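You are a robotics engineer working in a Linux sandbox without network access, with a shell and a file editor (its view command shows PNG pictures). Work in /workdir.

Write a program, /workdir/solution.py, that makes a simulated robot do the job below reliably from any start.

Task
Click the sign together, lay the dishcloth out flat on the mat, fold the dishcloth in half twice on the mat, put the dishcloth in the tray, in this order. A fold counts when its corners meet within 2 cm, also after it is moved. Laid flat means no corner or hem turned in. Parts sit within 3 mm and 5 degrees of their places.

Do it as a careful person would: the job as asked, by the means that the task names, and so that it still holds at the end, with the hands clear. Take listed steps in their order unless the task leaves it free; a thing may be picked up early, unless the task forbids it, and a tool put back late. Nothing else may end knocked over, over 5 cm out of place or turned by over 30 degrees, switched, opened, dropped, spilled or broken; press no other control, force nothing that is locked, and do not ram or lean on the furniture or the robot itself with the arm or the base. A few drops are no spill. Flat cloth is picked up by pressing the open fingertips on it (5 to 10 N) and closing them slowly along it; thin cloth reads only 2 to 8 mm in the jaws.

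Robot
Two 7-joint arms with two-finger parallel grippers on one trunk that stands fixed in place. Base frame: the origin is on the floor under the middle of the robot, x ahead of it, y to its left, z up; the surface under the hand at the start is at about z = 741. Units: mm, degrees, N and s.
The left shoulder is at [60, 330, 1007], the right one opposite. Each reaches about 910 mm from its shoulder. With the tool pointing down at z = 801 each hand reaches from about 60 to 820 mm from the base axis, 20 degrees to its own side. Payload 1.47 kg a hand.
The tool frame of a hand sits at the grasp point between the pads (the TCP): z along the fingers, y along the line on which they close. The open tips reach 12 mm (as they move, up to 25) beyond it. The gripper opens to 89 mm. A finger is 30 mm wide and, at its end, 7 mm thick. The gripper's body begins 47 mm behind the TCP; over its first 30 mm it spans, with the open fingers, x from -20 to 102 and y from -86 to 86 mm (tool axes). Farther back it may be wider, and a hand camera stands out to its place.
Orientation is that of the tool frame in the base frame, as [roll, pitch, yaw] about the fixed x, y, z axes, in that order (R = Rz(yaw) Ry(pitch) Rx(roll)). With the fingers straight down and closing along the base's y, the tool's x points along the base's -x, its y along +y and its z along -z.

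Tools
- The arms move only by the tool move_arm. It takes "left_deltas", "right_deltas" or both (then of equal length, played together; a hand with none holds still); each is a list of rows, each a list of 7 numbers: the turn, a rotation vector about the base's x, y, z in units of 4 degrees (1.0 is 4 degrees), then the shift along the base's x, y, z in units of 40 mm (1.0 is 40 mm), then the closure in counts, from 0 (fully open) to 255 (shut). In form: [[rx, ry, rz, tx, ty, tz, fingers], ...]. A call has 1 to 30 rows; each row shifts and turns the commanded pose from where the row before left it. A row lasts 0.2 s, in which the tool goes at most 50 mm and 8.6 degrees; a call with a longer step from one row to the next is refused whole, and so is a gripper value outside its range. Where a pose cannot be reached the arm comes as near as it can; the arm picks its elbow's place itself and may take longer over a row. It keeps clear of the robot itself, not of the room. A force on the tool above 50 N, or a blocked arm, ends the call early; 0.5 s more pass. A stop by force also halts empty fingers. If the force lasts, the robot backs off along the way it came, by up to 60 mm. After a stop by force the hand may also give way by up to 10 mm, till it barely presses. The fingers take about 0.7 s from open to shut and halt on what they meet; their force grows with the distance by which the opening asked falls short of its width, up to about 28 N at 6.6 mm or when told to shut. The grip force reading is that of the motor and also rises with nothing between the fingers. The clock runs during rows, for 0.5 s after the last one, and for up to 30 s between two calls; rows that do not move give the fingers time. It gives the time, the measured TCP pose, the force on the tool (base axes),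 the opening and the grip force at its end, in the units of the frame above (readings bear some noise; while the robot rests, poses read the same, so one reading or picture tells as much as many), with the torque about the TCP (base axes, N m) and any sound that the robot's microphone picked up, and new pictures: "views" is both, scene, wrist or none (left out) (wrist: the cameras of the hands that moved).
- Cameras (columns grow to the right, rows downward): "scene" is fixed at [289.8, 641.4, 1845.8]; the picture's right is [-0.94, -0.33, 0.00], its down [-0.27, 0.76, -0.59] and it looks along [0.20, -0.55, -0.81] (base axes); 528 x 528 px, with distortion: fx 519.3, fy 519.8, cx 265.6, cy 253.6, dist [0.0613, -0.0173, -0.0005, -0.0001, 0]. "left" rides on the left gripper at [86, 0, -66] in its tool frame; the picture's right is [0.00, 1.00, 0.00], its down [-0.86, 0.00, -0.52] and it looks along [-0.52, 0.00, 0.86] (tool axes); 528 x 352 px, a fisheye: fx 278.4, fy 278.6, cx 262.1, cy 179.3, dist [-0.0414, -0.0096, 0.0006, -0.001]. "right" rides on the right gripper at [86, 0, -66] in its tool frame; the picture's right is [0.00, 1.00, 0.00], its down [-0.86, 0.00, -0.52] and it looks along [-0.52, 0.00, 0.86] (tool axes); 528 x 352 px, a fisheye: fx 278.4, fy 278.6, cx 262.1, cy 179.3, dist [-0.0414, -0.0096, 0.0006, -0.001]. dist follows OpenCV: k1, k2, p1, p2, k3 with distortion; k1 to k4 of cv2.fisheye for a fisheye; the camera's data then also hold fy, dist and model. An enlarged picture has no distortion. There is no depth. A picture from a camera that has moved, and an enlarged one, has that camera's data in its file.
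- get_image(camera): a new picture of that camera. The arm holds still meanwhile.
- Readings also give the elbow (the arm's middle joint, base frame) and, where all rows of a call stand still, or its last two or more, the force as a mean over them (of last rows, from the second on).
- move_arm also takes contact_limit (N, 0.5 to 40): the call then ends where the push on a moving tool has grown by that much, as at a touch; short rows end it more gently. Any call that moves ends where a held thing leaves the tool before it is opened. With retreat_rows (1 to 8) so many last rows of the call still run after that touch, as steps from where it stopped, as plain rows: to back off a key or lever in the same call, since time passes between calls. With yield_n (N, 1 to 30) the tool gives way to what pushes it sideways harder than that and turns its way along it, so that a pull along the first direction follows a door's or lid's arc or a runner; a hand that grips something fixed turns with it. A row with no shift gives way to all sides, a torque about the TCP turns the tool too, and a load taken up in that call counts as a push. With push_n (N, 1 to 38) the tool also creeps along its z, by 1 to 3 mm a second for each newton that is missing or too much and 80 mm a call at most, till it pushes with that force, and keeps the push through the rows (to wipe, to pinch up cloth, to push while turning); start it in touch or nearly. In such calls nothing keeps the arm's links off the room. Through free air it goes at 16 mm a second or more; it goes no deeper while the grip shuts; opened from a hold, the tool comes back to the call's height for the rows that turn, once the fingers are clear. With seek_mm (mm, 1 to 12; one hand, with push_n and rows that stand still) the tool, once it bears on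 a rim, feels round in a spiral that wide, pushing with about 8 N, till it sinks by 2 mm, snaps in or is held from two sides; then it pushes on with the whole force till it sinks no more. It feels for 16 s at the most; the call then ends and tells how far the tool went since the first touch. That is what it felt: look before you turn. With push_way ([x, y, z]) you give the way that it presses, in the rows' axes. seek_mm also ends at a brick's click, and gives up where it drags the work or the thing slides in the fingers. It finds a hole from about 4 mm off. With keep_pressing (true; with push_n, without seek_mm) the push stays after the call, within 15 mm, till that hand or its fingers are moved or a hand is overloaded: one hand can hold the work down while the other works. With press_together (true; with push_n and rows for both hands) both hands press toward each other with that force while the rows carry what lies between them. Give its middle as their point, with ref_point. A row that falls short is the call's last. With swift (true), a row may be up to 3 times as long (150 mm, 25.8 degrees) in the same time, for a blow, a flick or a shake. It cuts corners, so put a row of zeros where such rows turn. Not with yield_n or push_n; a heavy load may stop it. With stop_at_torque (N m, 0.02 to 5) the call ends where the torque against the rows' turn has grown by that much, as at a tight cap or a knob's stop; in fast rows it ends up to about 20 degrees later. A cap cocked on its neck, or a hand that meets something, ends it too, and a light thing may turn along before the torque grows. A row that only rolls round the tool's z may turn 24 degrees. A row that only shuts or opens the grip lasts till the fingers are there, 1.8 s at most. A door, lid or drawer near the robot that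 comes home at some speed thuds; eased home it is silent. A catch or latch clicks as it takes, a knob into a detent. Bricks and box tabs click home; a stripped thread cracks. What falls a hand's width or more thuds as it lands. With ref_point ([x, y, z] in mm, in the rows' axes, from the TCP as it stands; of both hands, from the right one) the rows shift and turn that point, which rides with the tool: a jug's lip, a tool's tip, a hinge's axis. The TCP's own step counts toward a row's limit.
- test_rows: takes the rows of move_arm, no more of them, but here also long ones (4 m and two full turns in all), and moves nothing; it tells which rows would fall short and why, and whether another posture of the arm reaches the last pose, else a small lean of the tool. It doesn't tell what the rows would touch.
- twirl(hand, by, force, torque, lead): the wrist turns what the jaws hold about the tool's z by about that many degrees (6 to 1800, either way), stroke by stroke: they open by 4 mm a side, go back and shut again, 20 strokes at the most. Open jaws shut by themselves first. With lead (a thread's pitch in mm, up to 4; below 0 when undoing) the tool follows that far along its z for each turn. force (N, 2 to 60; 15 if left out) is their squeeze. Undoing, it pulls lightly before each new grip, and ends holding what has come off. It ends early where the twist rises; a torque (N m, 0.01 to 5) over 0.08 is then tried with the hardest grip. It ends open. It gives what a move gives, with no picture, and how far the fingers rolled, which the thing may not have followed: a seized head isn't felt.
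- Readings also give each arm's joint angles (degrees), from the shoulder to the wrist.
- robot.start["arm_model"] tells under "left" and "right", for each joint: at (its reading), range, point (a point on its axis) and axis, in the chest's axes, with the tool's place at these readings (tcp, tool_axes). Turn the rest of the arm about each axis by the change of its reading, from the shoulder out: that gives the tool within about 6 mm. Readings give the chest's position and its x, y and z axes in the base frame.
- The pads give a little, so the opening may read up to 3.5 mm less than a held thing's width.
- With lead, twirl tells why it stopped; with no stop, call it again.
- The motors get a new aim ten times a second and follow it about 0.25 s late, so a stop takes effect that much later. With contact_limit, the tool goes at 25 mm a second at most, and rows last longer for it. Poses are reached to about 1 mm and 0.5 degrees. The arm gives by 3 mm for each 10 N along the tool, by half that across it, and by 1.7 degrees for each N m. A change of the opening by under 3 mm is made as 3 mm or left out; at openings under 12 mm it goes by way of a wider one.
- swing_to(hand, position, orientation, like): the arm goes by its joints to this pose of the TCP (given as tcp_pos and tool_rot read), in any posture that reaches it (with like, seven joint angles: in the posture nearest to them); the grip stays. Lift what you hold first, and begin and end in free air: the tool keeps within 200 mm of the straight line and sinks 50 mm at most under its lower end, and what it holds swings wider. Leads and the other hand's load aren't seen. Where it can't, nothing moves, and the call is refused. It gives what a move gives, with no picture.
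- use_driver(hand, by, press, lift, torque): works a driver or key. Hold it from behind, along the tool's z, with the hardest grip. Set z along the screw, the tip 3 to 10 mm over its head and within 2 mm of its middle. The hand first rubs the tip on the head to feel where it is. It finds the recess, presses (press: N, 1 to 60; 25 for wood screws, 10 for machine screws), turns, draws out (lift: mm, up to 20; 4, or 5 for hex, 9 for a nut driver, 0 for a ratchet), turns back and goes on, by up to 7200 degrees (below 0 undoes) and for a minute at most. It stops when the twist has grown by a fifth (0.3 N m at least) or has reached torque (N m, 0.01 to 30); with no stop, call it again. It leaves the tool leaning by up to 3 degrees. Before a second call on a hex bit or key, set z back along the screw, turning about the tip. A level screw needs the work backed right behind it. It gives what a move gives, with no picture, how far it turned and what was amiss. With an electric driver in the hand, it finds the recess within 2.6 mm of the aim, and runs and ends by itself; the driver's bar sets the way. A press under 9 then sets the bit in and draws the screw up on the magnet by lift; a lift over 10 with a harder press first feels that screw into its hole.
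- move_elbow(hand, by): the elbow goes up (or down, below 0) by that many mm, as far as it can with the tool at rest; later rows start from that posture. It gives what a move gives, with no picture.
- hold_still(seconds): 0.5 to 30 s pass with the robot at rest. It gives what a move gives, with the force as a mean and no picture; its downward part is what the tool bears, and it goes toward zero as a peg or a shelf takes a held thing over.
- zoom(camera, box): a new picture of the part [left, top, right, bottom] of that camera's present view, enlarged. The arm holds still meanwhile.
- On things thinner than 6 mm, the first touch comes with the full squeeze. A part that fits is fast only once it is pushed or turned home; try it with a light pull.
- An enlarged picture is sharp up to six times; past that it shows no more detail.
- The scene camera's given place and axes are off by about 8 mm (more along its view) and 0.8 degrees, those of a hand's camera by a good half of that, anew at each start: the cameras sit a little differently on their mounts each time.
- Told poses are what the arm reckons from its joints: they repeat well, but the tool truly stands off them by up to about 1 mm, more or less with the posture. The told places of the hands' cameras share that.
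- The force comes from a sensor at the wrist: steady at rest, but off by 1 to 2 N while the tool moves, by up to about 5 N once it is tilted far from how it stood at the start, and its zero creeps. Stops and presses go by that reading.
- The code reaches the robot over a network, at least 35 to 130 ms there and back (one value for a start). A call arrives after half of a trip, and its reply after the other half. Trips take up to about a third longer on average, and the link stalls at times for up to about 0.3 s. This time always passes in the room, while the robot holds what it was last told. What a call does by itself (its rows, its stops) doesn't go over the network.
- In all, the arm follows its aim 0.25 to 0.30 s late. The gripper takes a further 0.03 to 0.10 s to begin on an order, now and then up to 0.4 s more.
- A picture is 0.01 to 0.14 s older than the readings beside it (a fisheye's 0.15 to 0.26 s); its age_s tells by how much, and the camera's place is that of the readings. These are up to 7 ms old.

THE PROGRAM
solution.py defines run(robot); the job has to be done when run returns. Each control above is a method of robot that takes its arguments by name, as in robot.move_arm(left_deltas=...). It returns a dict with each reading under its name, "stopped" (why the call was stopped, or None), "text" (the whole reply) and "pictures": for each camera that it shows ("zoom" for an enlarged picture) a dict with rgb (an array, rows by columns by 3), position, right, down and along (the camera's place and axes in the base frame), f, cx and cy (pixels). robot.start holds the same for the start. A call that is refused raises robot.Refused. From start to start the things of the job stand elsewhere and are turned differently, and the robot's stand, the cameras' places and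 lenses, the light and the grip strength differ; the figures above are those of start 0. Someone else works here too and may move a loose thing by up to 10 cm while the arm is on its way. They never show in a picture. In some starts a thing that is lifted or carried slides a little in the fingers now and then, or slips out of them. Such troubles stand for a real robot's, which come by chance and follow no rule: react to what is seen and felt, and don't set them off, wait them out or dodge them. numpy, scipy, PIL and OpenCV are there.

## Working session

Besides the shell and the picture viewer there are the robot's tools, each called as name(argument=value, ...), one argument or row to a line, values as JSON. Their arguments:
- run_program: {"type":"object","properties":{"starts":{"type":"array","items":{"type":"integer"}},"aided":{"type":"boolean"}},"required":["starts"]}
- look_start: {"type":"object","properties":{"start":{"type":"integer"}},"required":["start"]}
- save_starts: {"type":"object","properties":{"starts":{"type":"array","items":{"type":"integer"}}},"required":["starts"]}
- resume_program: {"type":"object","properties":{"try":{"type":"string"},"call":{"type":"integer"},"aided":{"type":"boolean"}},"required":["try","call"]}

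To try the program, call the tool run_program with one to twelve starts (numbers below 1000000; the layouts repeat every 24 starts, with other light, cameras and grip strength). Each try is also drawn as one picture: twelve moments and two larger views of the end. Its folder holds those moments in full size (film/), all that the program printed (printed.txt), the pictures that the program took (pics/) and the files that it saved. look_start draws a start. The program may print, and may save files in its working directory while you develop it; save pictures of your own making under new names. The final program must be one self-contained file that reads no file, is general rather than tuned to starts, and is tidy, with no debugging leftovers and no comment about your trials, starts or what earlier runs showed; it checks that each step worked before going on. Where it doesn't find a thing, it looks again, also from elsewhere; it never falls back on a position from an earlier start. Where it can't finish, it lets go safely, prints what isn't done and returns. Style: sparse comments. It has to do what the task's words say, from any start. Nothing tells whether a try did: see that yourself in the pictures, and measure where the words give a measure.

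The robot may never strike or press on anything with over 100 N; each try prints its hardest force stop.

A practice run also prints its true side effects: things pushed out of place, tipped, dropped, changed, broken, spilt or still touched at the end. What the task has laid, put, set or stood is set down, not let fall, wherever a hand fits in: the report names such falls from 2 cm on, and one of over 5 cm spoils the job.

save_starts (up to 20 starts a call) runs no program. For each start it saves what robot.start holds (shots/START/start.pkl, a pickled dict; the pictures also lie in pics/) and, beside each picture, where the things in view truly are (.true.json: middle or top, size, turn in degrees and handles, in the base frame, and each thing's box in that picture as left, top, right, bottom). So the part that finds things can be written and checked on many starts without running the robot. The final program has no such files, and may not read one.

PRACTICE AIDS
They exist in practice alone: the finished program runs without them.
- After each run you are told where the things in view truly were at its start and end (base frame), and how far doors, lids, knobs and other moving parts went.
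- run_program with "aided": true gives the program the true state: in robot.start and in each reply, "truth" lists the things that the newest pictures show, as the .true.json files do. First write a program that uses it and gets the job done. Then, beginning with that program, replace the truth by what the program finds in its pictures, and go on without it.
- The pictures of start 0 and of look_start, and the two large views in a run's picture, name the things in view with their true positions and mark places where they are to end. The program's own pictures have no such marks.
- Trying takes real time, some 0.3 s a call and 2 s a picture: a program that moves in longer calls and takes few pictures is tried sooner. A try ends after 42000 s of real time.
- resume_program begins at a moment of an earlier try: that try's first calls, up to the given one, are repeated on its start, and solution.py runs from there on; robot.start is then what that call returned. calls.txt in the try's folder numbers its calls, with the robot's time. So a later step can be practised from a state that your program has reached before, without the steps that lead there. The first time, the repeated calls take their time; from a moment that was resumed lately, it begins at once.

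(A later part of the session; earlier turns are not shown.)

```bash
cd /workdir; cat src/b_view.py src/c_fit.py src/d_parts.py
```

```text
# ---------------------------------------------------------------- cameras

class View:
    """A hand camera's picture; the mount is a turn and a shift that correct the told camera, in tool axes."""

    def __init__(self, picture, p, R, width, mount=np.zeros(6)):
        self.picture, self.p, self.R, self.width = picture, p, R, float(width)
        self.rgb = picture["rgb"].astype(np.float32)
        self.size = np.array(self.rgb.shape[1::-1])
        self.focal = np.array([picture["f"], picture.get("fy", picture["f"])])
        self.middle = np.array([picture["cx"], picture["cy"]])
        self.fisheye = picture["dist"] if picture.get("model") == "fisheye" else None
        self.mounted(mount)

    def mounted(self, mount):
        self.mount = mount
        twist = Rotation.from_rotvec(self.R @ mount[3:], degrees=True).as_matrix()
        self.origin = self.picture["position"] + self.R @ mount[:3]
        self.axes = np.array([self.picture[k] for k in ("right", "down", "along")]) @ twist.T
        return self

    def project(self, points):
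        q = (points - self.origin) @ self.axes.T
        if self.fisheye is None:
            return q[..., :2] / np.maximum(q[..., 2:], 1) * self.focal + self.middle
        r = norm(q[..., :2])[..., None] + 1e-9
        angle = np.minimum(np.arctan2(r, q[..., 2:]), 1.4)
        return q[..., :2] / r * angle * np.polyval([*self.fisheye[::-1], 1], angle ** 2) * self.focal + self.middle

    def rays(self, pixels):
        q = (np.asarray(pixels, float) - self.middle) / self.focal
        if self.fisheye is None:
            return unit(np.concatenate([q, np.ones_like(q[..., :1])], -1)) @ self.axes
        angle = r = norm(q)[..., None] + 1e-9
        for _ in range(6):
            angle = r / np.polyval([*self.fisheye[::-1], 1], angle ** 2)
        return np.concatenate([q / r * np.sin(angle), np.cos(angle)], -1) @ self.axes

    def onto(self, pixels, z):
        rays = self.rays(pixels)
        return self.origin + rays * (z - self.origin[2]) / np.minimum(rays[..., 2:], -1e-3)


class Eye:
    def __init__(self, hand):
        self.hand, self.mount, self.calibrated = hand, np.zeros(6), False
        start = hand.rig.robot.start
        first = start["pictures"].get(hand.side) or hand.rig.call("get_image", camera=hand.side)["pictures"][hand.side]
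        self.lens = View(first, hand.p, hand.R, hand.width)
        self.place = hand.R.T @ (first["position"] - hand.p)
        self.axis = hand.R.T @ first["along"]

    def view(self, picture):
        return View(picture, self.hand.p, self.hand.R, self.hand.width, self.mount)

    def wide(self):
        self.hand.rig.settle()
        return self.view(self.hand.rig.call("get_image", camera=self.hand.side)["pictures"][self.hand.side])

    def zoom(self, point, size):
        """An enlarged picture about this many millimetres across."""
        hand, lens = self.hand, self.lens.mounted(self.mount)
        hand.rig.settle()
        point = lens.p + lens.R @ hand.R.T @ (point - hand.p)
        half = np.clip(np.arctan(size / 2 / norm(point - lens.origin)) * lens.focal[0], 30, lens.size[1] / 2 - 1)
        middle = np.clip(lens.project(point), half, lens.size - half)
        box = [int(v) for v in (*(middle - half), *(middle + half))]
        return self.view(hand.rig.call("zoom", camera=hand.side, box=box)["pictures"]["zoom"])

    def pose(self, point, R, distance, pitch=0.0):
        """Where the TCP has to be to see the point at this distance, so many degrees above the picture's middle."""
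        return point - R @ (turn(Y, pitch) @ self.axis * distance + self.place)

    def vantages(self, point, azimuths, tilts, distances, pitch=12.0, alone=False):
        """Reachable, clear poses (p, R, q, strain) from which the point is seen."""
        hand = self.hand
        poses = [(self.pose(point, tool(azimuth, tilt), distance, pitch), tool(azimuth, tilt))
                 for azimuth in azimuths for tilt in tilts for distance in distances]
        q, strain = hand.chain.postures(*map(np.array, zip(*poses)))
        clear = hand.room(q, 89, alone=alone) > 12
        return [(*pose, q[i], strain[i]) for i, pose in enumerate(poses) if clear[i] and strain[i] < 9]
# ---------------------------------------------------------------- outlines

def block(x, y, z):
    return np.array(list(itertools.product(x, y, z)), float)


def barrel(rings, x=0.0):
    """A convex body of revolution about z, from (radius, height) pairs."""
    return np.array([(x + r * cos(a), r * sin(a), z) for r, z in rings for a in range(0, 360, 15)])


def fingers(width):
    w, t = width / 2, tip(width)
    pieces = (block((-15, 15), (w, w + 7), (t - 40, t)), block((-10, 10), (w + 7, w + 14), (t - 40, t - 13)),
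              block((-18, 18), (w - 1, w + 21), (t - 52, t - 33)), block((-19, 19), (max(w - 8, 2), w + 34), (t - 66, t - 50)),
              block((-20, 20), (max(w - 22, 0), w + 52), (t - 90, t - 62)))
    return [piece * (1, side, 1) for piece in pieces for side in (1, -1)]


PALM = [block((-52, 38), (-52, 52), (-260, -46)), block((30, 110), (-20, 20), (-125, -60))]


def placed(pieces, p, R):
    return [piece @ R.T + p for piece in pieces]


def stencil(view, pieces, margin=0.0):
    """The pixels that convex pieces cover, grown by a margin in pixels."""
    mask = np.zeros(view.rgb.shape[:2], np.uint8)
    for piece in pieces:
        ahead = piece[(piece - view.origin) @ view.axes[2] > 5]
        if len(ahead):
            hull = cv2.convexHull(np.clip(view.project(ahead) * 8, -30000, 30000).round().astype(np.int32))
            cv2.fillConvexPoly(mask, hull, 1, shift=3)
    return cv2.distanceTransform(1 - mask, cv2.DIST_L2, 3) <= margin


def own_hand(view, margin):
    return stencil(view, placed(fingers(view.width), view.p, view.R), margin)


def sample(image, pixels):
    pixels = np.asarray(pixels, np.float32)
    flat = pixels.reshape(len(pixels), -1, 2)
    values = cv2.remap(image.astype(np.float32), flat, None, cv2.INTER_LINEAR, borderMode=cv2.BORDER_REPLICATE)
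    return values.reshape(pixels.shape[:-1] + image.shape[2:])


def outline(view, pieces, screens, spacing):
    """Points on the outline of convex pieces that no screening box hides, and the outward normals in the picture."""
    flat = [view.project(piece).astype(np.float32) for piece in pieces]
    orders = [cv2.convexHull(corners, returnPoints=False)[:, 0] for corners in flat]
    points, normals = [], []
    for i, (piece, order) in enumerate(zip(pieces, orders)):
        for a, b in zip(order, np.roll(order, -1)):
            n = int(norm(piece[b] - piece[a]) / spacing + 0.6)
            along = flat[i][b] - flat[i][a]
            if n == 0 or norm(along) < 1.5:
                continue
            normal = unit([along[1], -along[0]])
            line = piece[a] + (piece[b] - piece[a]) * (ramp(n) - 0.5 / n)[:, None]
            for point, outside in zip(line, (view.project(line) + 2 * normal).tolist()):
                if all(j == i or cv2.pointPolygonTest(flat[j][orders[j]], outside, False) < 0 for j in range(len(pieces))):
                    points.append(point)
                    normals.append(normal)
    points, normals = np.reshape(points, (-1, 3)), np.reshape(normals, (-1, 2))
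    pixels = view.project(points)
    shown = ((pixels > 3) & (pixels < view.size - 4)).all(1)
    for box in screens:
        shown &= ~box.hides(view.origin, points, 1.5)
    return points[shown], normals[shown]


def edges(likeness, pixels, normals, reach):
    """Offset and height of the steepest fall in likeness along each normal; with several kinds of likeness any counts."""
    t = np.arange(-int(reach) - 4, int(reach) + 5)
    across = normals[:, None, None, ::-1] * (1, -1) * np.array([-2, 0, 2])[:, None]
    profile = sample(likeness, pixels[:, None, None] + normals[:, None, None] * t[:, None, None] + across).mean(2)
    fall = (profile[:, :-6] + 2 * profile[:, 1:-5] + 2 * profile[:, 2:-4]
            - 2 * profile[:, 4:-2] - 2 * profile[:, 5:-1] - profile[:, 6:]) / 5
    fall, t = fall if likeness.ndim == 2 else norm(np.maximum(fall, 0)), t[3:-3]
    best = 1 + (fall * (1 - 0.3 * (t / t[-1]) ** 2))[:, 1:-1].argmax(1)
    a, b, c = (fall[np.arange(len(best)), best + k] for k in (-1, 0, 1))
    return t[best] + np.clip((a - c) / (2 * np.minimum(a - 2 * b + c, -1e-6)), -1, 1), b


def fit(sights, p, R, freedom, reaches=(6, 4, 2, 1, 0.7), slack=0.0, contrast=0.12, spacing=1.5):
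    """Moves a model till its outline lies on the edges in the pictures.

    A sight is (view, likeness, screens, pieces); freedom is how far the model may be expected to shift and turn
    along its own axes, slack how far true edges may lie off it. Returns the pose and the share of the outline that an edge confirms.
    """
    freedom, state, support = np.array(freedom, float), np.zeros(6), 0.0

    def pose(v):
        return p + R @ (v[:3] * freedom[:3]), R @ Rotation.from_rotvec(v[3:] * freedom[3:], degrees=True).as_matrix()

    for reach in reaches:
        p1, R1 = pose(state)
        found, heights = [], []
        for view, likeness, screens, pieces in sights:
            points, normals = outline(view, placed(pieces, p1, R1), screens, spacing)
            if len(points):
                scale = view.focal[0] / norm(points - view.origin)
                offsets, height = edges(likeness, view.project(points), normals, max(2, (reach + slack) * scale.mean()))
                found.append((view, (points - p1) @ R1, view.project(points) + normals * offsets[:, None], normals / scale[:, None]))
                heights.append(height)
        if sum(map(len, heights)) < 12:
            return p1, R1, 0.0
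        heights = np.concatenate(heights)
        weights = np.clip(heights / contrast - 0.5, 0, 1)

        def misses(v):
            p2, R2 = pose(v)
            return np.concatenate([((view.project(local @ R2.T + p2) - target) * normal).sum(1) for view, local, target, normal in found])

        for _ in range(4):
            miss = misses(state)
            J = np.stack([(misses(state + 1e-3 * d) - miss) / 1e-3 for d in np.eye(6)], 1)
            weight = weights / (1 + (miss / (0.3 * reach + 2 * slack)) ** 2) ** 2 / (0.6 * reach) ** 2
            state = state - np.linalg.solve(J.T @ (J * weight[:, None]) + np.eye(6), J.T @ (weight * miss) + state)
        if reach >= 1:
            support = np.mean((np.abs(misses(state)) < reach + slack) & (heights > contrast))
    return *pose(state), support


# ---------------------------------------------------------------- the parts of the sign

def tint(weights):
    """A likeness made of weighted sums of the logarithms of red, green and blue."""
    return lambda view: np.log(cv2.GaussianBlur(view.rgb, (0, 0), 0.7) + 4) @ np.float32(weights)


def gleam(view):
    """Steel differs from the ground in hue and is lighter than its own shadow; its highlights are cut off."""
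    light = tint((0.4, 0.3, 0.3))(view)
    ground = np.log(cv2.medianBlur(np.uint8(view.rgb @ (0.4, 0.3, 0.3)), 151) + 4.0)
    return np.dstack([HUE(view), 0.95 * np.minimum(light - ground, 0.12)])


Grip = collections.namedtuple("Grip", "take hold width firm drawback")
WARM, RED, YELLOW, DARK = map(tint, ((1, 0, -1), (1, -1, 0), (0, 1, -1), (1, 0, -1.7)))
HUE = tint(np.kron(((1.5, 0.75), (0, -1.5), (-1.5, 0.75)), (1, -1)))
ANY = tint(np.kron(((0.3, 1, 0.5), (0.3, 0, -1), (0.3, -1, 0.5)), (1, -1)))


class Part:
    """Its own x runs along it and its z points up in the finished sign; the origin is in the middle of its underside."""

    solid, handles, spins = [], [], (0, 180)
    travel, resists, takes, slack = 11, 6, 37, 0
    shade, levels, core, lies, raised, facing = "black", (0.4,), 1, [(np.eye(3), 0)], 0, 0

    def __init__(self, p, R):
        self.holder, self.host, self.local = None, None, (np.array(p, float), R)
        self.confirmed, self.touches_cloth, self.fumbled = False, False, 0

    @property
    def pose(self):
        carrier = self.holder or self.host
        return self.local if carrier is None else (carrier.p + carrier.R @ self.local[0], carrier.R @ self.local[1])

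    def place(self, p, R, holder=None, host=None):
        self.holder, self.host = holder, host
        carrier = holder or host
        self.local = (p, R) if carrier is None else (carrier.R.T @ (p - carrier.p), carrier.R.T @ R)

    p = property(lambda self: self.pose[0])
    R = property(lambda self: self.pose[1])
    height = property(lambda self: max(piece[:, 2].max() for piece in self.solid))
    centre = property(lambda self: self.p + self.R[:, 2] * self.height / 2)
    crown = height
    name = property(lambda self: type(self).__name__.lower())

    def stands_on(self, other):
        return self is other or (self.host is not None and self.host.stands_on(other))

    def pieces(self):
        return placed(self.solid, *self.pose)

    def boxes(self):
        return boxed(self.solid, *self.pose)

    def balls(self):
        balls = np.vstack([balls_in(piece.min(0) - 1, piece.max(0) + 1, 6) for piece in self.solid])
        return np.c_[balls[:, :3] @ self.local[1].T + self.local[0], balls[:, 3]]

    def look(self):
        """The pieces whose outline shows in a picture, and the likeness that shows it."""
        return self.solid, DARK

    def guesses(self):
        """The poses that a rough sighting leaves open."""
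        return [(self.p + self.R @ shift, self.R) for shift in (0 * Y, 5 * Y, -5 * Y)]

    def read(self, view):
        """Settles what the outline leaves open."""

    def rests(self, spot):
        """Poses in which it can be put aside."""
        return [(spot, turn(Z, yaw)) for yaw in range(0, 360, 30)]

    def stances(self):
        """The orientations that it may take on as the fingers close, each with its drawback."""
        return [(self.R, 0.0)]

    def leans(self):
        return range(-60, 61, 10)

    def grips(self):
        p, R = self.pose
        floor = min(piece[:, 2].min() for piece in self.pieces())
        grips = []
        for (middle, size, firm), (stance, drawback), axis in itertools.product(self.handles, self.stances(), range(3)):
            width = size[axis]
            if abs(stance[2, axis]) > 0.3 or width > 80:
                continue
            for y, lean in itertools.product((stance[:, axis], -stance[:, axis]), self.leans()):
                z = turn(y, lean) @ unit(y * y[2] - Z)
                axes = np.stack([np.cross(y, z), y, z], 1)
                tips = p + stance @ middle + 10 * z
                lowest = tips[2] - 15 * abs(axes[2, 0]) - (width / 2 + 12) * abs(y[2])
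                tcp = tips + Z * max(0, floor + 1.3 - lowest) - tip(width) * z
                awkward = drawback + (width > 40) + 2 * (not firm) + (lean / 45) ** 2 * (self.name != "post")
                grips.append(Grip((R.T @ (tcp - p), R.T @ axes), (stance.T @ (tcp - p), stance.T @ axes),
                                  width, firm and width < 40, awkward))
        return grips


class Foot(Part):
    solid = [block((-55, 55), (-27.5, 27.5), (0, 14)), *(barrel([(4.4, 14), (4.4, 25)], x) for x in (-32, 32))]
    face = np.vstack([block((d - 55, 55 - d), (d - 27.5, 27.5 - d), (z,)) for d, z in ((0.25, 11.3), (0.9, 13), (3, 14))])

    def look(self):
        return [self.face], WARM


class Post(Part):
    """Polished: only what faces up shows, for the rest mirrors the table."""

    solid = [barrel([(9, 0), (9, 60)]), barrel([(4.4, 60), (4.4, 68.5), (3, 71)])]
    handles = [((0, 0, 35), (18, 18, 71), True), ((0, 0, 14), (18, 18, 99), False), ((0, 0, 52), (18, 18, 99), False)]
    spins, shade, levels, core, lies = range(0, 360, 20), "steel", (0.8,), (0.85, 0.65, 1), [(turn(Y, 90), 0), (np.eye(3), 0.3)]
    upright = property(lambda self: self.R[2, 2] > 0.8)
    slack = property(lambda self: 0 if self.upright else 0.6)

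    def look(self):
        if self.upright:
            return self.solid, ANY
        up = self.R[2]
        side = unit(np.cross(up, Z))
        arc = [s * side * across + up * height for across, height in ((7.4, 3), (6.4, 6.4), (3.4, 8.3)) for s in (1, -1)]
        return [np.array([q * scale + Z * z for q in arc for z in ends]) for scale, ends in ((1, (0, 60)), (0.55, (60, 70.5)))], gleam

    def guesses(self):
        ways = [self.R] if self.upright else [self.R, turn(Z, 180) @ self.R]
        return [(self.centre - R[:, 2] * back, R) for R in ways for back in ((35.5,) if self.upright else (18, 27, 36, 45))]

    def rests(self, spot):
        return [(spot + Z * 9 - heading(yaw) * 35, turn(Z, yaw) @ turn(Y, 90)) for yaw in range(0, 360, 30)]

    def stances(self):
        if self.upright:
            return [(self.R @ turn(Z, spin), 0.0) for spin in range(0, 90, 15)]
        level = turn(Z, bearing(self.R[:, 2])) @ turn(Y, 90)
        return [(level @ turn(Z, spin), (spin / 9) ** 2) for spin in (-14, -7, 0, 7, 14)]

    def leans(self):
        return (-70, -55, 55, 70) if self.upright else (-35, -20, 0, 20, 35)


class Frame(Part):
    solid = [block((-46.7, 46.7), (-9.8, 9.8), (0, 17)), *(block((38 * s, 47 * s), (-4.4, 4.4), (17, 55.5)) for s in (1, -1))]
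    handles = [((0, 0, 8.5), (94, 20, 17), True), *(((x, 0, 42), (9, 99, 28), False) for x in (42.5, -42.5))]
    crown, levels, lies = 17, (0.28, 0.6), [(np.eye(3), 0), (turn(X, 90), 0.15)]


class Card(Part):
    solid, travel, takes = [block((-42, 42), (-0.8, 0.8), (0, 60))], 39, 10
    handles = [((0, 0, 49), (84, 2, 22), True)]
    shade, levels, raised, facing = "yellow", (0.3, 0.6, 0.9), 8, 0.5

    def look(self):
        return [block((-42, 42), (-0.7, 0.7), (0 if self.holder or self.host else 13, 60))], YELLOW

    def rests(self, spot):
        return []

    def stances(self):
        return [(turn(Z, bearing(self.R[:, 0])) @ turn(X, lean), (lean / 4) ** 2) for lean in (-6, -3, 0, 3, 6)]


class Clip(Part):
    solid, travel, resists = [block((-34.8, 34.8), (-5.9, 5.9), (0, 29.7))], 10, 9.5
    handles = [((0, 0, 18), (70, 12, 24), True)]
    shade, levels, lies = "red", (0.5, 0.9), [(np.eye(3), 0), (turn(X, 90), 0.15)]

    def look(self):
        return self.solid, RED

    def read(self, view):
        """Lying on its side, it shows its lettering toward its top."""
        if abs(self.R[2, 1]) > 0.5:
            lines = np.array([block(range(-18, 19), (6 * self.R[2, 1],), (z,)) for z in (7, 23)])
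            lower, upper = sample(RED(view), view.project(lines @ self.R.T + self.p)).mean(1)
            if lower < upper:
                self.place(2 * self.centre - self.p, turn(Z, 180) @ self.R)


def screens(rig, part):
    """What may stand between a camera and this part."""
    return ([box for other in rig.parts if other is not part for box in other.boxes()] + rig.fixtures.get("block", [])
            + [box for hand in rig.hands for box in boxed(fingers(hand.width) + PALM, hand.p, hand.R)])


def measure(rig, part, views, shift, twist, reaches=(8, 5, 3, 2, 1, 0.6), axes=np.eye(3)):
    """Fits the part and all on it to the pictures; it may shift and twist by about so much along the given axes."""
    (p, R), pivot, sights = part.pose, part.centre, []
    for member in (other for other in rig.parts if other.stands_on(part)):
        pieces, likeness = member.look()
        local = [(piece - pivot) @ axes for piece in placed(pieces, *member.pose)]
        sights += [(view, likeness(view), screens(rig, member), local) for view in views]
    p1, R1, support = fit(sights, pivot, axes, np.maximum([*shift, *twist], 0.01), reaches, part.slack)
    if support > 0.35:
        part.place(p1 + R1 @ axes.T @ (p - pivot), R1 @ axes.T @ R, part.holder, part.host)
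    return support


def calibrate(hand, foot):
    """Finds how the camera really sits on the hand, from views of the foot's top."""
    eye, p, R = hand.eye, at(foot.p, TABLE), foot.R
    hand.other.park()
    spots = eye.vantages(p, hand.outward(p) + np.arange(-90, 91, 30), (15, 35, 55), (215, 260))
    chosen = sorted(spots, key=lambda spot: spot[3])[:1]
    for _ in range(min(6, len(spots) - 1)):
        chosen.append(max(spots, key=lambda spot: min(norm(turn_between(spot[1], other[1])) for other in chosen) - spot[3]))
    seen = []
    for spot in sorted(chosen, key=lambda spot: spot[2][6]):
        hand.go(*spot[:3])
        view = eye.zoom(p, 165)
        p1, R1, support = fit([(view, WARM(view), screens(hand.rig, foot), [foot.face])], p, R,
                              (8, 8, 8, 2, 2, 3), (16, 12, 8, 5, 3, 2, 1, 0.6, 0.4), spacing=2)
        if support > 0.6:
            seen.append((view, view.project(foot.face @ R1.T + p1)))
    if len(seen) < 4:
        raise Failed("the foot is not where it was seen")

    def misses(v):
        face = foot.face @ (turn(Z, v[9]) @ R).T + p + v[6:9]
        return np.ravel([(view.mounted(v[:6]).project(face) - corners) * norm(p - view.origin) / view.focal[0]
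                         for view, corners in seen])

    v = least_squares(lambda v: np.r_[misses(v) / 0.4, v[:3] / 4, v[3:6] / 0.4, v[8] / 0.5], np.zeros(10), loss="soft_l1").x
    if misses(v).std() > 0.8:
        raise Failed("the views of the foot do not agree")
    eye.mount, eye.calibrated = v[:6], True
    foot.place(at(p + v[6:9], TABLE), turn(Z, v[9]) @ R)
```

```bash
cd /workdir; cat src/e_chart.py src/f_plan.py
```

```text
# ---------------------------------------------------------------- finding things

# Ranges of log R/G, log B/G and log G, each less the table's own.
SHADES = {
    "table": ((-0.09, 0.06), (-0.10, 0.20), (-1.2, 0.5)),
    "mat": ((0.04, 0.135), (-0.32, -0.19), (-0.3, 0.5)),
    "tray": ((-0.14, 0.15), (-0.45, -0.15), (0.42, 2)),
    "paper": ((0.11, 0.25), (-0.30, -0.12), (0.05, 2)),
    "black": ((0.08, 0.26), (-0.25, -0.09), (-1.5, -0.1)),
    "steel": ((0.09, 0.24), (-0.225, -0.08), (0.0, 2)),
    "red": ((0.62, 3), (-0.45, 0.05), (-1.5, 0.3)),
    "yellow": ((0.1, 0.55), (-3, -0.58), (-1, 2)),
    "brown": ((0.27, 0.62), (-0.95, -0.37), (-0.9, 0.6)),
    "cloth": ((0.145, 3), (-0.37, -0.19), (-1.3, 2)),
}
CELL = 2.0
KIT = ((Foot, 1), (Card, 1), (Clip, 1), (Frame, 1), (Post, 2))
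OUTLOOKS = {"left": ((430, 400), (640, 420), (640, 140)), "right": ((640, -60), (640, -350), (440, -130))}


def shades(view):
    """The picture's colours less those of the table, which is the bluest large thing in it."""
    r, g, b = np.log(cv2.GaussianBlur(view.rgb, (0, 0), 0.9) + 4).transpose(2, 0, 1)
    colours = np.stack([r - g, b - g, g], -1)
    lit = colours[g > np.percentile(g, 90) - 1.3]
    blueness = lit[:, 1] - lit[:, 0]
    mode = np.percentile(blueness, 96)
    for _ in range(3):
        mode = np.median(blueness[np.abs(blueness - mode) < 0.08])
    return colours - np.median(lit[np.abs(blueness - mode) < 0.08], 0)


def grown(mask, mm):
    """The mask grown by so many millimetres, or shrunk if below zero."""
    if mm < 0:
        return ~grown(~mask, -mm)
    return cv2.distanceTransform(np.uint8(~mask), cv2.DIST_L2, 5) <= mm / CELL


def largest(mask):
    _, labels, stats, _ = cv2.connectedComponentsWithStats(np.uint8(mask))
    return labels == 1 + stats[1:, 4].argmax() if len(stats) > 1 else mask


def footprint(pieces, half):
    mask = np.zeros((2 * half + 1, 2 * half + 1), np.uint8)
    for piece in pieces:
        cv2.fillConvexPoly(mask, cv2.convexHull(np.int32((piece[:, 1::-1] / CELL + half) * 16)), 1, shift=4)
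    return mask > 0


def share(layer, mask):
    """The mean of a layer under a mask, for each place of the mask."""
    return cv2.filter2D(layer, -1, np.float32(mask) / mask.sum(), borderType=cv2.BORDER_CONSTANT)


class Chart:
    """The table seen from above, put together from wide pictures."""

    def __init__(self, views, low=(130, -720), high=(1030, 800)):
        self.views = views
        self.grid = np.stack(np.meshgrid(*(np.arange(a, a + (b - a) // (4 * CELL) * 4 * CELL - 1, CELL) for a, b in zip(low[:2], high[:2])), indexing="ij"), -1)
        self.colours = [shades(view) for view in views]
        self.free = [~own_hand(view, 5 if view.mount.any() else 16) & (colours[..., 2] > -1.7)
                     for view, colours in zip(views, self.colours)]

    def cover(self, pieces, margin=5):
        """Leaves out whatever these pieces account for."""
        self.free = [free & ~stencil(view, pieces, margin) for view, free in zip(self.views, self.free)]

    def layer(self, shade, z):
        """For each cell at this height, how far the pictures show this shade there; steep views count most."""
        coarse = cv2.resize(self.grid, None, fx=0.25, fy=0.25)
        points = np.dstack([coarse, np.full(coarse.shape[:2], z)])
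        low, high = np.transpose(SHADES[shade])
        shown, seen = 0, 0.02
        for view, colours, free in zip(self.views, self.colours, self.free):
            pixels, weight = (cv2.resize(np.float32(values), self.grid.shape[1::-1])
                              for values in (view.project(points), unit(view.origin - points)[..., 2] ** 6))
            match = ((colours > low) & (colours < high)).all(-1) & free
            both = cv2.remap(np.float32(np.dstack([match, free])), pixels, None, cv2.INTER_LINEAR)
            shown, seen = shown + both[..., 0] * weight, seen + both[..., 1] * weight
        return shown / seen

    def best(self, score, yaws):
        """The best value, place and yaw of a map that is made for each yaw."""
        found = []
        for yaw in yaws:
            values = score(turn(Z, yaw))
            cell = np.unravel_index(values.argmax(), values.shape)
            found.append((values[cell], at(self.grid[cell], TABLE), yaw))
        return max(found, key=lambda way: way[0])

    def slab(self, evidence, size, yaws):
        piece = block((-size[0] / 2, size[0] / 2), (-size[1] / 2, size[1] / 2), (0,))

        def score(R):
            return share(evidence, footprint([piece @ R.T], int(norm(piece[0]) / CELL) + 2))

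        return self.best(score, self.best(score, yaws)[2] + np.arange(-2, 2.1, 0.5))

    def find(self, kind, allowed):
        """Score and pose for each way in which such a part may lie, the likeliest first."""
        found = [(self.spot(kind, R, allowed), handicap) for R, handicap in kind.lies]
        return [way[0] for way in sorted(found, key=lambda way: way[1] - way[0][0])]

    def spot(self, kind, R, allowed):
        """Score and pose of the likeliest part of this kind that lies in orientation R, at any yaw."""
        model = kind(Z * 0, R)
        pieces = placed(model.solid, -model.centre, R)
        floor, top = np.vstack(pieces)[:, 2].min(), np.vstack(pieces)[:, 2].max()
        cuts = [(self.layer(kind.shade, round(TABLE + kind.raised + (top - floor) * level)),
                 [piece * kind.core for piece in pieces if piece[:, 2].min() <= floor + (top - floor) * level <= piece[:, 2].max()])
                for level in kind.levels]
        clutter = 0.5 * self.layer("cloth", 741) + self.layer("brown", 750) if kind is Post else 0

        def score(spin):
            masks = [footprint(placed(cut, 0, spin), 44) for _, cut in cuts]
            around = grown(masks[0], 20) & ~grown(masks[0], 10)
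            inside = np.mean([share(layer, mask) for (layer, _), mask in zip(cuts, masks)], 0)
            return (inside - share(0.7 * cuts[0][0] + clutter, around)) * allowed

        value, p, yaw = self.best(score, range(0, 360 if kind is Frame else 180, 10))
        return value, (p + Z * (kind.raised - floor) - turn(Z, yaw) @ model.centre, turn(Z, yaw) @ R)


def look_over(rig, shift=0):
    """Wide pictures of the whole table, each with the camera that took it."""
    views = {}
    for hand in rig.hands:
        hand.other.park()
        hand.grip(89)
        for place in OUTLOOKS[hand.side]:
            place = at(place, TABLE) + shift * Y - abs(shift) * X
            R = tool(0 if place[0] > 560 else hand.outward(place), 31)
            hand.go(hand.eye.pose(place, R, 390), R)
            views[hand.eye.wide()] = hand.eye
    return views


def find_furniture(rig, chart):
    """Places the table's edges, the mat, the leaflet and the carton."""
    table, paper = chart.layer("table", 741), chart.layer("paper", 741)
    rig.low, rig.high = np.percentile(chart.grid[grown(grown(table > 0.5, -8), 8)], (0.05, 99.95), axis=0)
    sure, p, yaw = chart.slab(chart.layer("mat", 741) - table, (330, 460), range(-16, 17, 4))
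    rig.mat = at(p, MAT), yaw

    def foot_line(R):
        bands = ([block((0, 24), (-210, 210), (0,))], [block((-20, 0), (-210, 210), (0,))],
                 [block((0, 24), (212 * s, 240 * s), (0,)) for s in (1, -1)])
        return sum(share(layer, footprint(placed(band, 0, R), 130)) for layer, band in zip((paper, table, table / 2), bands))

    upright, p, yaw = chart.best(foot_line, range(-40, 41, 2))
    if sure < 0.5 or upright < 1.5:
        raise Failed("the mat and the leaflet are not in sight")
    R = turn(Z, yaw)
    rig.fixtures = {"leaflet": [Box(p + R @ (96 + 46 * s, 0, 133), R @ turn(Y, -19 * s), (12, 424, 284)) for s in (1, -1)]}
    brown = largest(grown(grown(chart.layer("brown", 810) > 0.5, -25), 25))
    if brown.any():
        middle, size, yaw = cv2.minAreaRect(np.float32(chart.grid[brown]))
        rig.fixtures["carton"] = [Box(at(middle, TABLE + 58), turn(Z, yaw), (*np.maximum(np.add(size, 30), 200), 116))]


def find_tray(rig, chart):
    evidence = chart.layer("tray", 803) - chart.layer("table", 803) - chart.layer("mat", 803)
    evidence -= chart.grid[..., 1] > rig.mat[0][1] - 150
    sure, p, yaw = chart.slab(evidence, (406, 274), range(-90, 90, 4))
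    dbg2('tray sure %.2f' % sure, p, yaw)  #dbg
    if sure < 0.3:
        raise Failed("the tray is not in sight")
    rig.fixtures["tray"] = [Box(p + Z * 32, turn(Z, yaw), (412, 280, 64))]


def mask_known(rig, chart, sought=None):
    """Covers all that is known in the pictures and returns the cells in which a part could be."""
    lettering = Box(rig.mat[0] - heading(rig.mat[1]) * 141, turn(Z, rig.mat[1]), (16, 120, 1))
    for view, free in zip(chart.views, chart.free):
        ground = view.onto(np.indices(view.size).T, TABLE)[..., :2]
        free &= ((ground > rig.low + 10) & (ground < rig.high - 10)).all(-1)
    for box in itertools.chain([lettering], *(boxes for name, boxes in rig.fixtures.items()
                                              if name != "block" or type(sought) is not Card)):
        chart.cover([box.lattice()], 4)
    for part in rig.parts:
        if not part.stands_on(sought):
            chart.cover(part.pieces(), 2)
    allowed = ((chart.grid > rig.low + 25) & (chart.grid < rig.high - 25)).all(-1)
    return allowed & (rig.fixtures["leaflet"][0].distance(np.dstack([chart.grid, np.full(allowed.shape, TABLE)])) > 4)


def find_parts(rig, views):
    """Adds the parts that are not accounted for, leaving out places where a closer look has shown nothing."""
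    chart = Chart(views, rig.low, rig.high)
    free = mask_known(rig, chart) * np.clip(1.25 - norm(chart.grid - rig.mat[0][:2]) / 1500, 0, 1)
    for kind, count in KIT:
        allowed = free.copy()
        for part in rig.doubted:
            allowed *= (norm(chart.grid - part.centre[:2]) > 30) | (type(part) is not kind)
        for _ in range(count - len(rig.all(kind))):
            sure, pose = chart.find(kind, allowed)[0]
            if sure > 0.33:
                rig.parts.append(kind(*pose))
                chart.cover(rig.parts[-1].pieces(), 6)


def settle_on(rig, part, views, reach):
    """Fits a part that rests on the table; returns the share of its outline that the pictures confirm."""
    lean, rise = 3 if part.name == "card" else 0, 0.3 if views[0].mount.any() else 5
    return measure(rig, part, views, (reach, reach, rise), (lean, 0, reach),
                   [r for r in (12, 8, 5, 3, 2, 1, 0.6) if r <= 1.5 * reach], turn(Z, bearing(part.R[:, 0])))


def recognise(rig, part, eye):
    """Searches for the part around its last place and measures it."""
    kind, before = type(part), part.pose
    chart = Chart([eye.wide()], part.centre - 170, part.centre + 170)
    nearness = np.clip(1.1 - norm(chart.grid - part.centre[:2]) / 400, 0, 1)
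    found = chart.find(kind, mask_known(rig, chart, part) * nearness)
    if found[0][0] < 0.25:
        return False
    sightings = [kind(p, R @ turn(Z, 180) if kind is Foot and R[:, 0] @ part.R[:, 0] < 0 else R)
                 for sure, (p, R) in found[:None if rig.disturbed else 1] if sure > 0.25]
    view, fits = eye.zoom(sightings[0].centre, 170), []
    for guess in (guess for sighting in sightings for guess in sighting.guesses()):
        part.place(*guess)
        fits.append((settle_on(rig, part, [view], 6) - 0.17 * (kind is Post and part.upright), part.pose))
    support, pose = max(fits, key=lambda way: way[0])
    part.confirmed = support > 0.63
    part.place(*(pose if part.confirmed else before))
    if part.confirmed:
        part.read(view)
        chart.cover(part.pieces(), 3)
        cloth = grown(grown(chart.layer("cloth", TABLE + 5) > 0.5, -6), 6)
        part.touches_cloth = (cloth & (norm(chart.grid - part.centre[:2]) < 30)).sum() > 10
        dbg2('near cloth', part.name, np.min(norm(chart.grid - part.centre[:2])[cloth], initial=200).round(), part.touches_cloth)  #dbg
        if kind is Card:
            rig.fixtures["block"] = [Box(at(part.p, TABLE + 10), turn(Z, bearing(part.R[:, 0])), (76, 28, 20))]
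    return part.confirmed


def inspect(rig, part):
    """Looks at a part from close by, from several places if need be; tells whether it is there."""
    hands = sorted((hand for hand in rig.hands if not hand.held), key=lambda hand: norm(part.p - hand.chain.shoulder))
    tried = []
    for hand in hands:
        spots = hand.eye.vantages(part.centre, hand.outward(part.p) + np.arange(-70, 71, 35), (20, 35, 50), (250,), alone=True)

        def drawback(spot):
            ray = unit(part.centre - spot[0] - spot[1] @ hand.eye.place)
            return (spot[3] + 8 * (1 + ray[2]) + 12 * abs(abs(ray @ part.R[:, 1]) - part.facing)
                    + sum(max(0, 40 - norm(turn_between(R, spot[1]))) for R in tried) / 4)

        for _ in range(min(len(spots), 3 - len(tried))):
            spot = min(spots, key=drawback)
            tried.append(spot[1])
            hand.other.park()
            hand.grip(89)
            hand.go(*spot[:3])
            if recognise(rig, part, hand.eye):
                return True
    return False


def take_stock(rig, views, kinds):
    """Finds parts in the wide pictures and keeps those of these kinds only if a closer look bears them out."""
    for _ in range(4):
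        find_parts(rig, views)
        wrong = [part for kind in kinds for part in rig.all(kind) if not (part.host or part.confirmed or inspect(rig, part))]
        rig.doubted += wrong
        rig.parts = [part for part in rig.parts if part not in wrong]
        if not wrong:
            return


def survey(rig):
    """Charts the table and calibrates both cameras on the sign's foot."""
    views = {}
    for shift in (0, 60, -60):
        views.update(look_over(rig, shift))
        try:
            chart = Chart(list(views))
            find_furniture(rig, chart)
            find_tray(rig, chart)
            take_stock(rig, list(views), [Foot])
            for foot, hand in itertools.product(rig.all(Foot), rig.hands):
                if not hand.eye.calibrated:
                    calibrate(hand, foot)
        except Failed as why:
            print(f"Looking again: {why}.")
        if all(hand.eye.calibrated for hand in rig.hands):
            break
        rig.parts, rig.doubted = [], []
    else:
        raise Failed("the things on the table were not found")
    chart = Chart([view.mounted(eye.mount) for view, eye in views.items()])
    find_furniture(rig, chart)
    find_tray(rig, chart)
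    rig.parts = rig.all(Foot)
    take_stock(rig, chart.views, [kind for kind, _ in KIT])


# ---------------------------------------------------------------- choosing grips

HOVER = 50.0


def compose(pose, local):
    return pose[0] + pose[1] @ local[0], pose[1] @ local[1]


def opening_for(width):
    return float(np.clip(width + 15, 28, 89))


def effort(hand, grips, poses, part=None, least_gap=2):
    """How hard each grip is in each pose, infinite if impossible: as the part is taken, or as the given part is held."""
    cost, free = np.full((len(grips), len(poses)), np.inf), []
    for (i, grip), (j, pose) in itertools.product(enumerate(grips), enumerate(poses)):
        p, R = compose(pose, grip.hold if part else grip.take)
        if norm(p - 240 * R[:, 2] - hand.chain.shoulder) > 760 or R[2, 2] > -0.1:
            continue
        balls = hand.shape(p + np.outer((0, 0.4, 1), Z * HOVER), np.tile(R, (3, 1, 1)), opening_for(grip.width))
        above = balls[0, :, 2] - balls[0, :, 3] - TABLE
        gap = hand.rig.clearance(balls, [part], floor=False).min()
        if gap > least_gap and above.min() > -1 and above[balls[0, :, 3] > 8].min() > 5:
            free.append((i, j, p, R, max(0, 6 - gap) / 2))
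    if free:
        i, j, p, R, tight = map(np.array, zip(*free))
        q, strain = hand.chain.postures(p, R)
        strain = np.maximum(strain, hand.chain.solve(p + Z * HOVER, R, q, relax=0)[1])
        clear = hand.rig.clearance(hand.chain.links(q), [part]) > 10
        cost[i, j] = np.where((strain < 25) & clear, strain + tight, np.inf)
    return cost


def best_few(hand, grips, cost, count):
    order = np.argsort(cost)[:min(count, np.isfinite(cost).sum())]
    return hand, [grips[i] for i in order], np.array(cost)[order]


def cheapest(ways, poses, part):
    """For each pose, the (cost, hand, grip) that brings the part there best."""
    best = [(np.inf, None, None)] * len(poses)
    for hand, grips, cost in ways:
        total = effort(hand, grips, poses, part) + cost[:, None]
        for j in range(len(poses) if grips else 0):
            if total[:, j].min() < best[j][0]:
                best[j] = total[:, j].min(), hand, grips[total[:, j].argmin()]
    return best


def makeshifts(part, grip):
    """Ways round an obstacle: the jaws skewed so that they turn the part as they close, or set off to one side."""
    for side in (1, -1):
        if grip.width < 40:
            skew, tips = turn(part.R[2], 16 * side), grip.take[0] + grip.take[1][:, 2] * 15
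            yield grip._replace(take=(tips + skew @ (grip.take[0] - tips), skew @ grip.take[1]), firm=False)
        else:
            yield grip._replace(**{name: (p + R[:, 0] * 9 * side, R) for name, (p, R) in (("take", grip.take), ("hold", grip.hold))})


def plan(rig, part, seat, spot, cramped=False):
    """Hand, grip, pose and whether that is the seat; if not, it is a pose on the spot from which the seat is in reach."""
    seats = [(seat[0], seat[1] @ turn(Z, spin)) for spin in part.spins]
    grips = part.grips()
    grips += [other for grip in grips for other in makeshifts(part, grip) if cramped]
    costs = [(hand, effort(hand, grips, [part.pose], least_gap=-6 if cramped else 2)[:, 0] + [grip.drawback for grip in grips])
             for hand in rig.hands]
    firm = [best_few(hand, grips, np.where([grip.firm for grip in grips], cost, np.inf), 20) for hand, cost in costs]
    plans = [(*way, pose, True) for way, pose in zip(cheapest(firm, seats, part), seats)]
    rests = part.rests(spot)
    if min(way[0] for way in plans) > 9 and rests:
        finals = [grip for grip in type(part)(*rests[0]).grips() if grip.firm and grip.drawback < 2]
        onward = [best_few(hand, finals, effort(hand, finals, seats, part).min(1) + [grip.drawback for grip in finals], 4)
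                  for hand in rig.hands]
        first = cheapest([best_few(hand, grips, cost, 8) for hand, cost in costs], rests, part)
        for (cost, hand, grip), then, pose in zip(first, cheapest(onward, rests, part), rests):
            plans.append((0.6 * (cost + then[0]) + 5, hand, grip, pose, False))
    best = min(plans, key=lambda way: way[0])
    if best[0] < 60:
        return best[1:]
    if cramped:
        part.confirmed = False
        raise Failed(f"no hand can take the {part.name}")
    return plan(rig, part, seat, spot, True)
```

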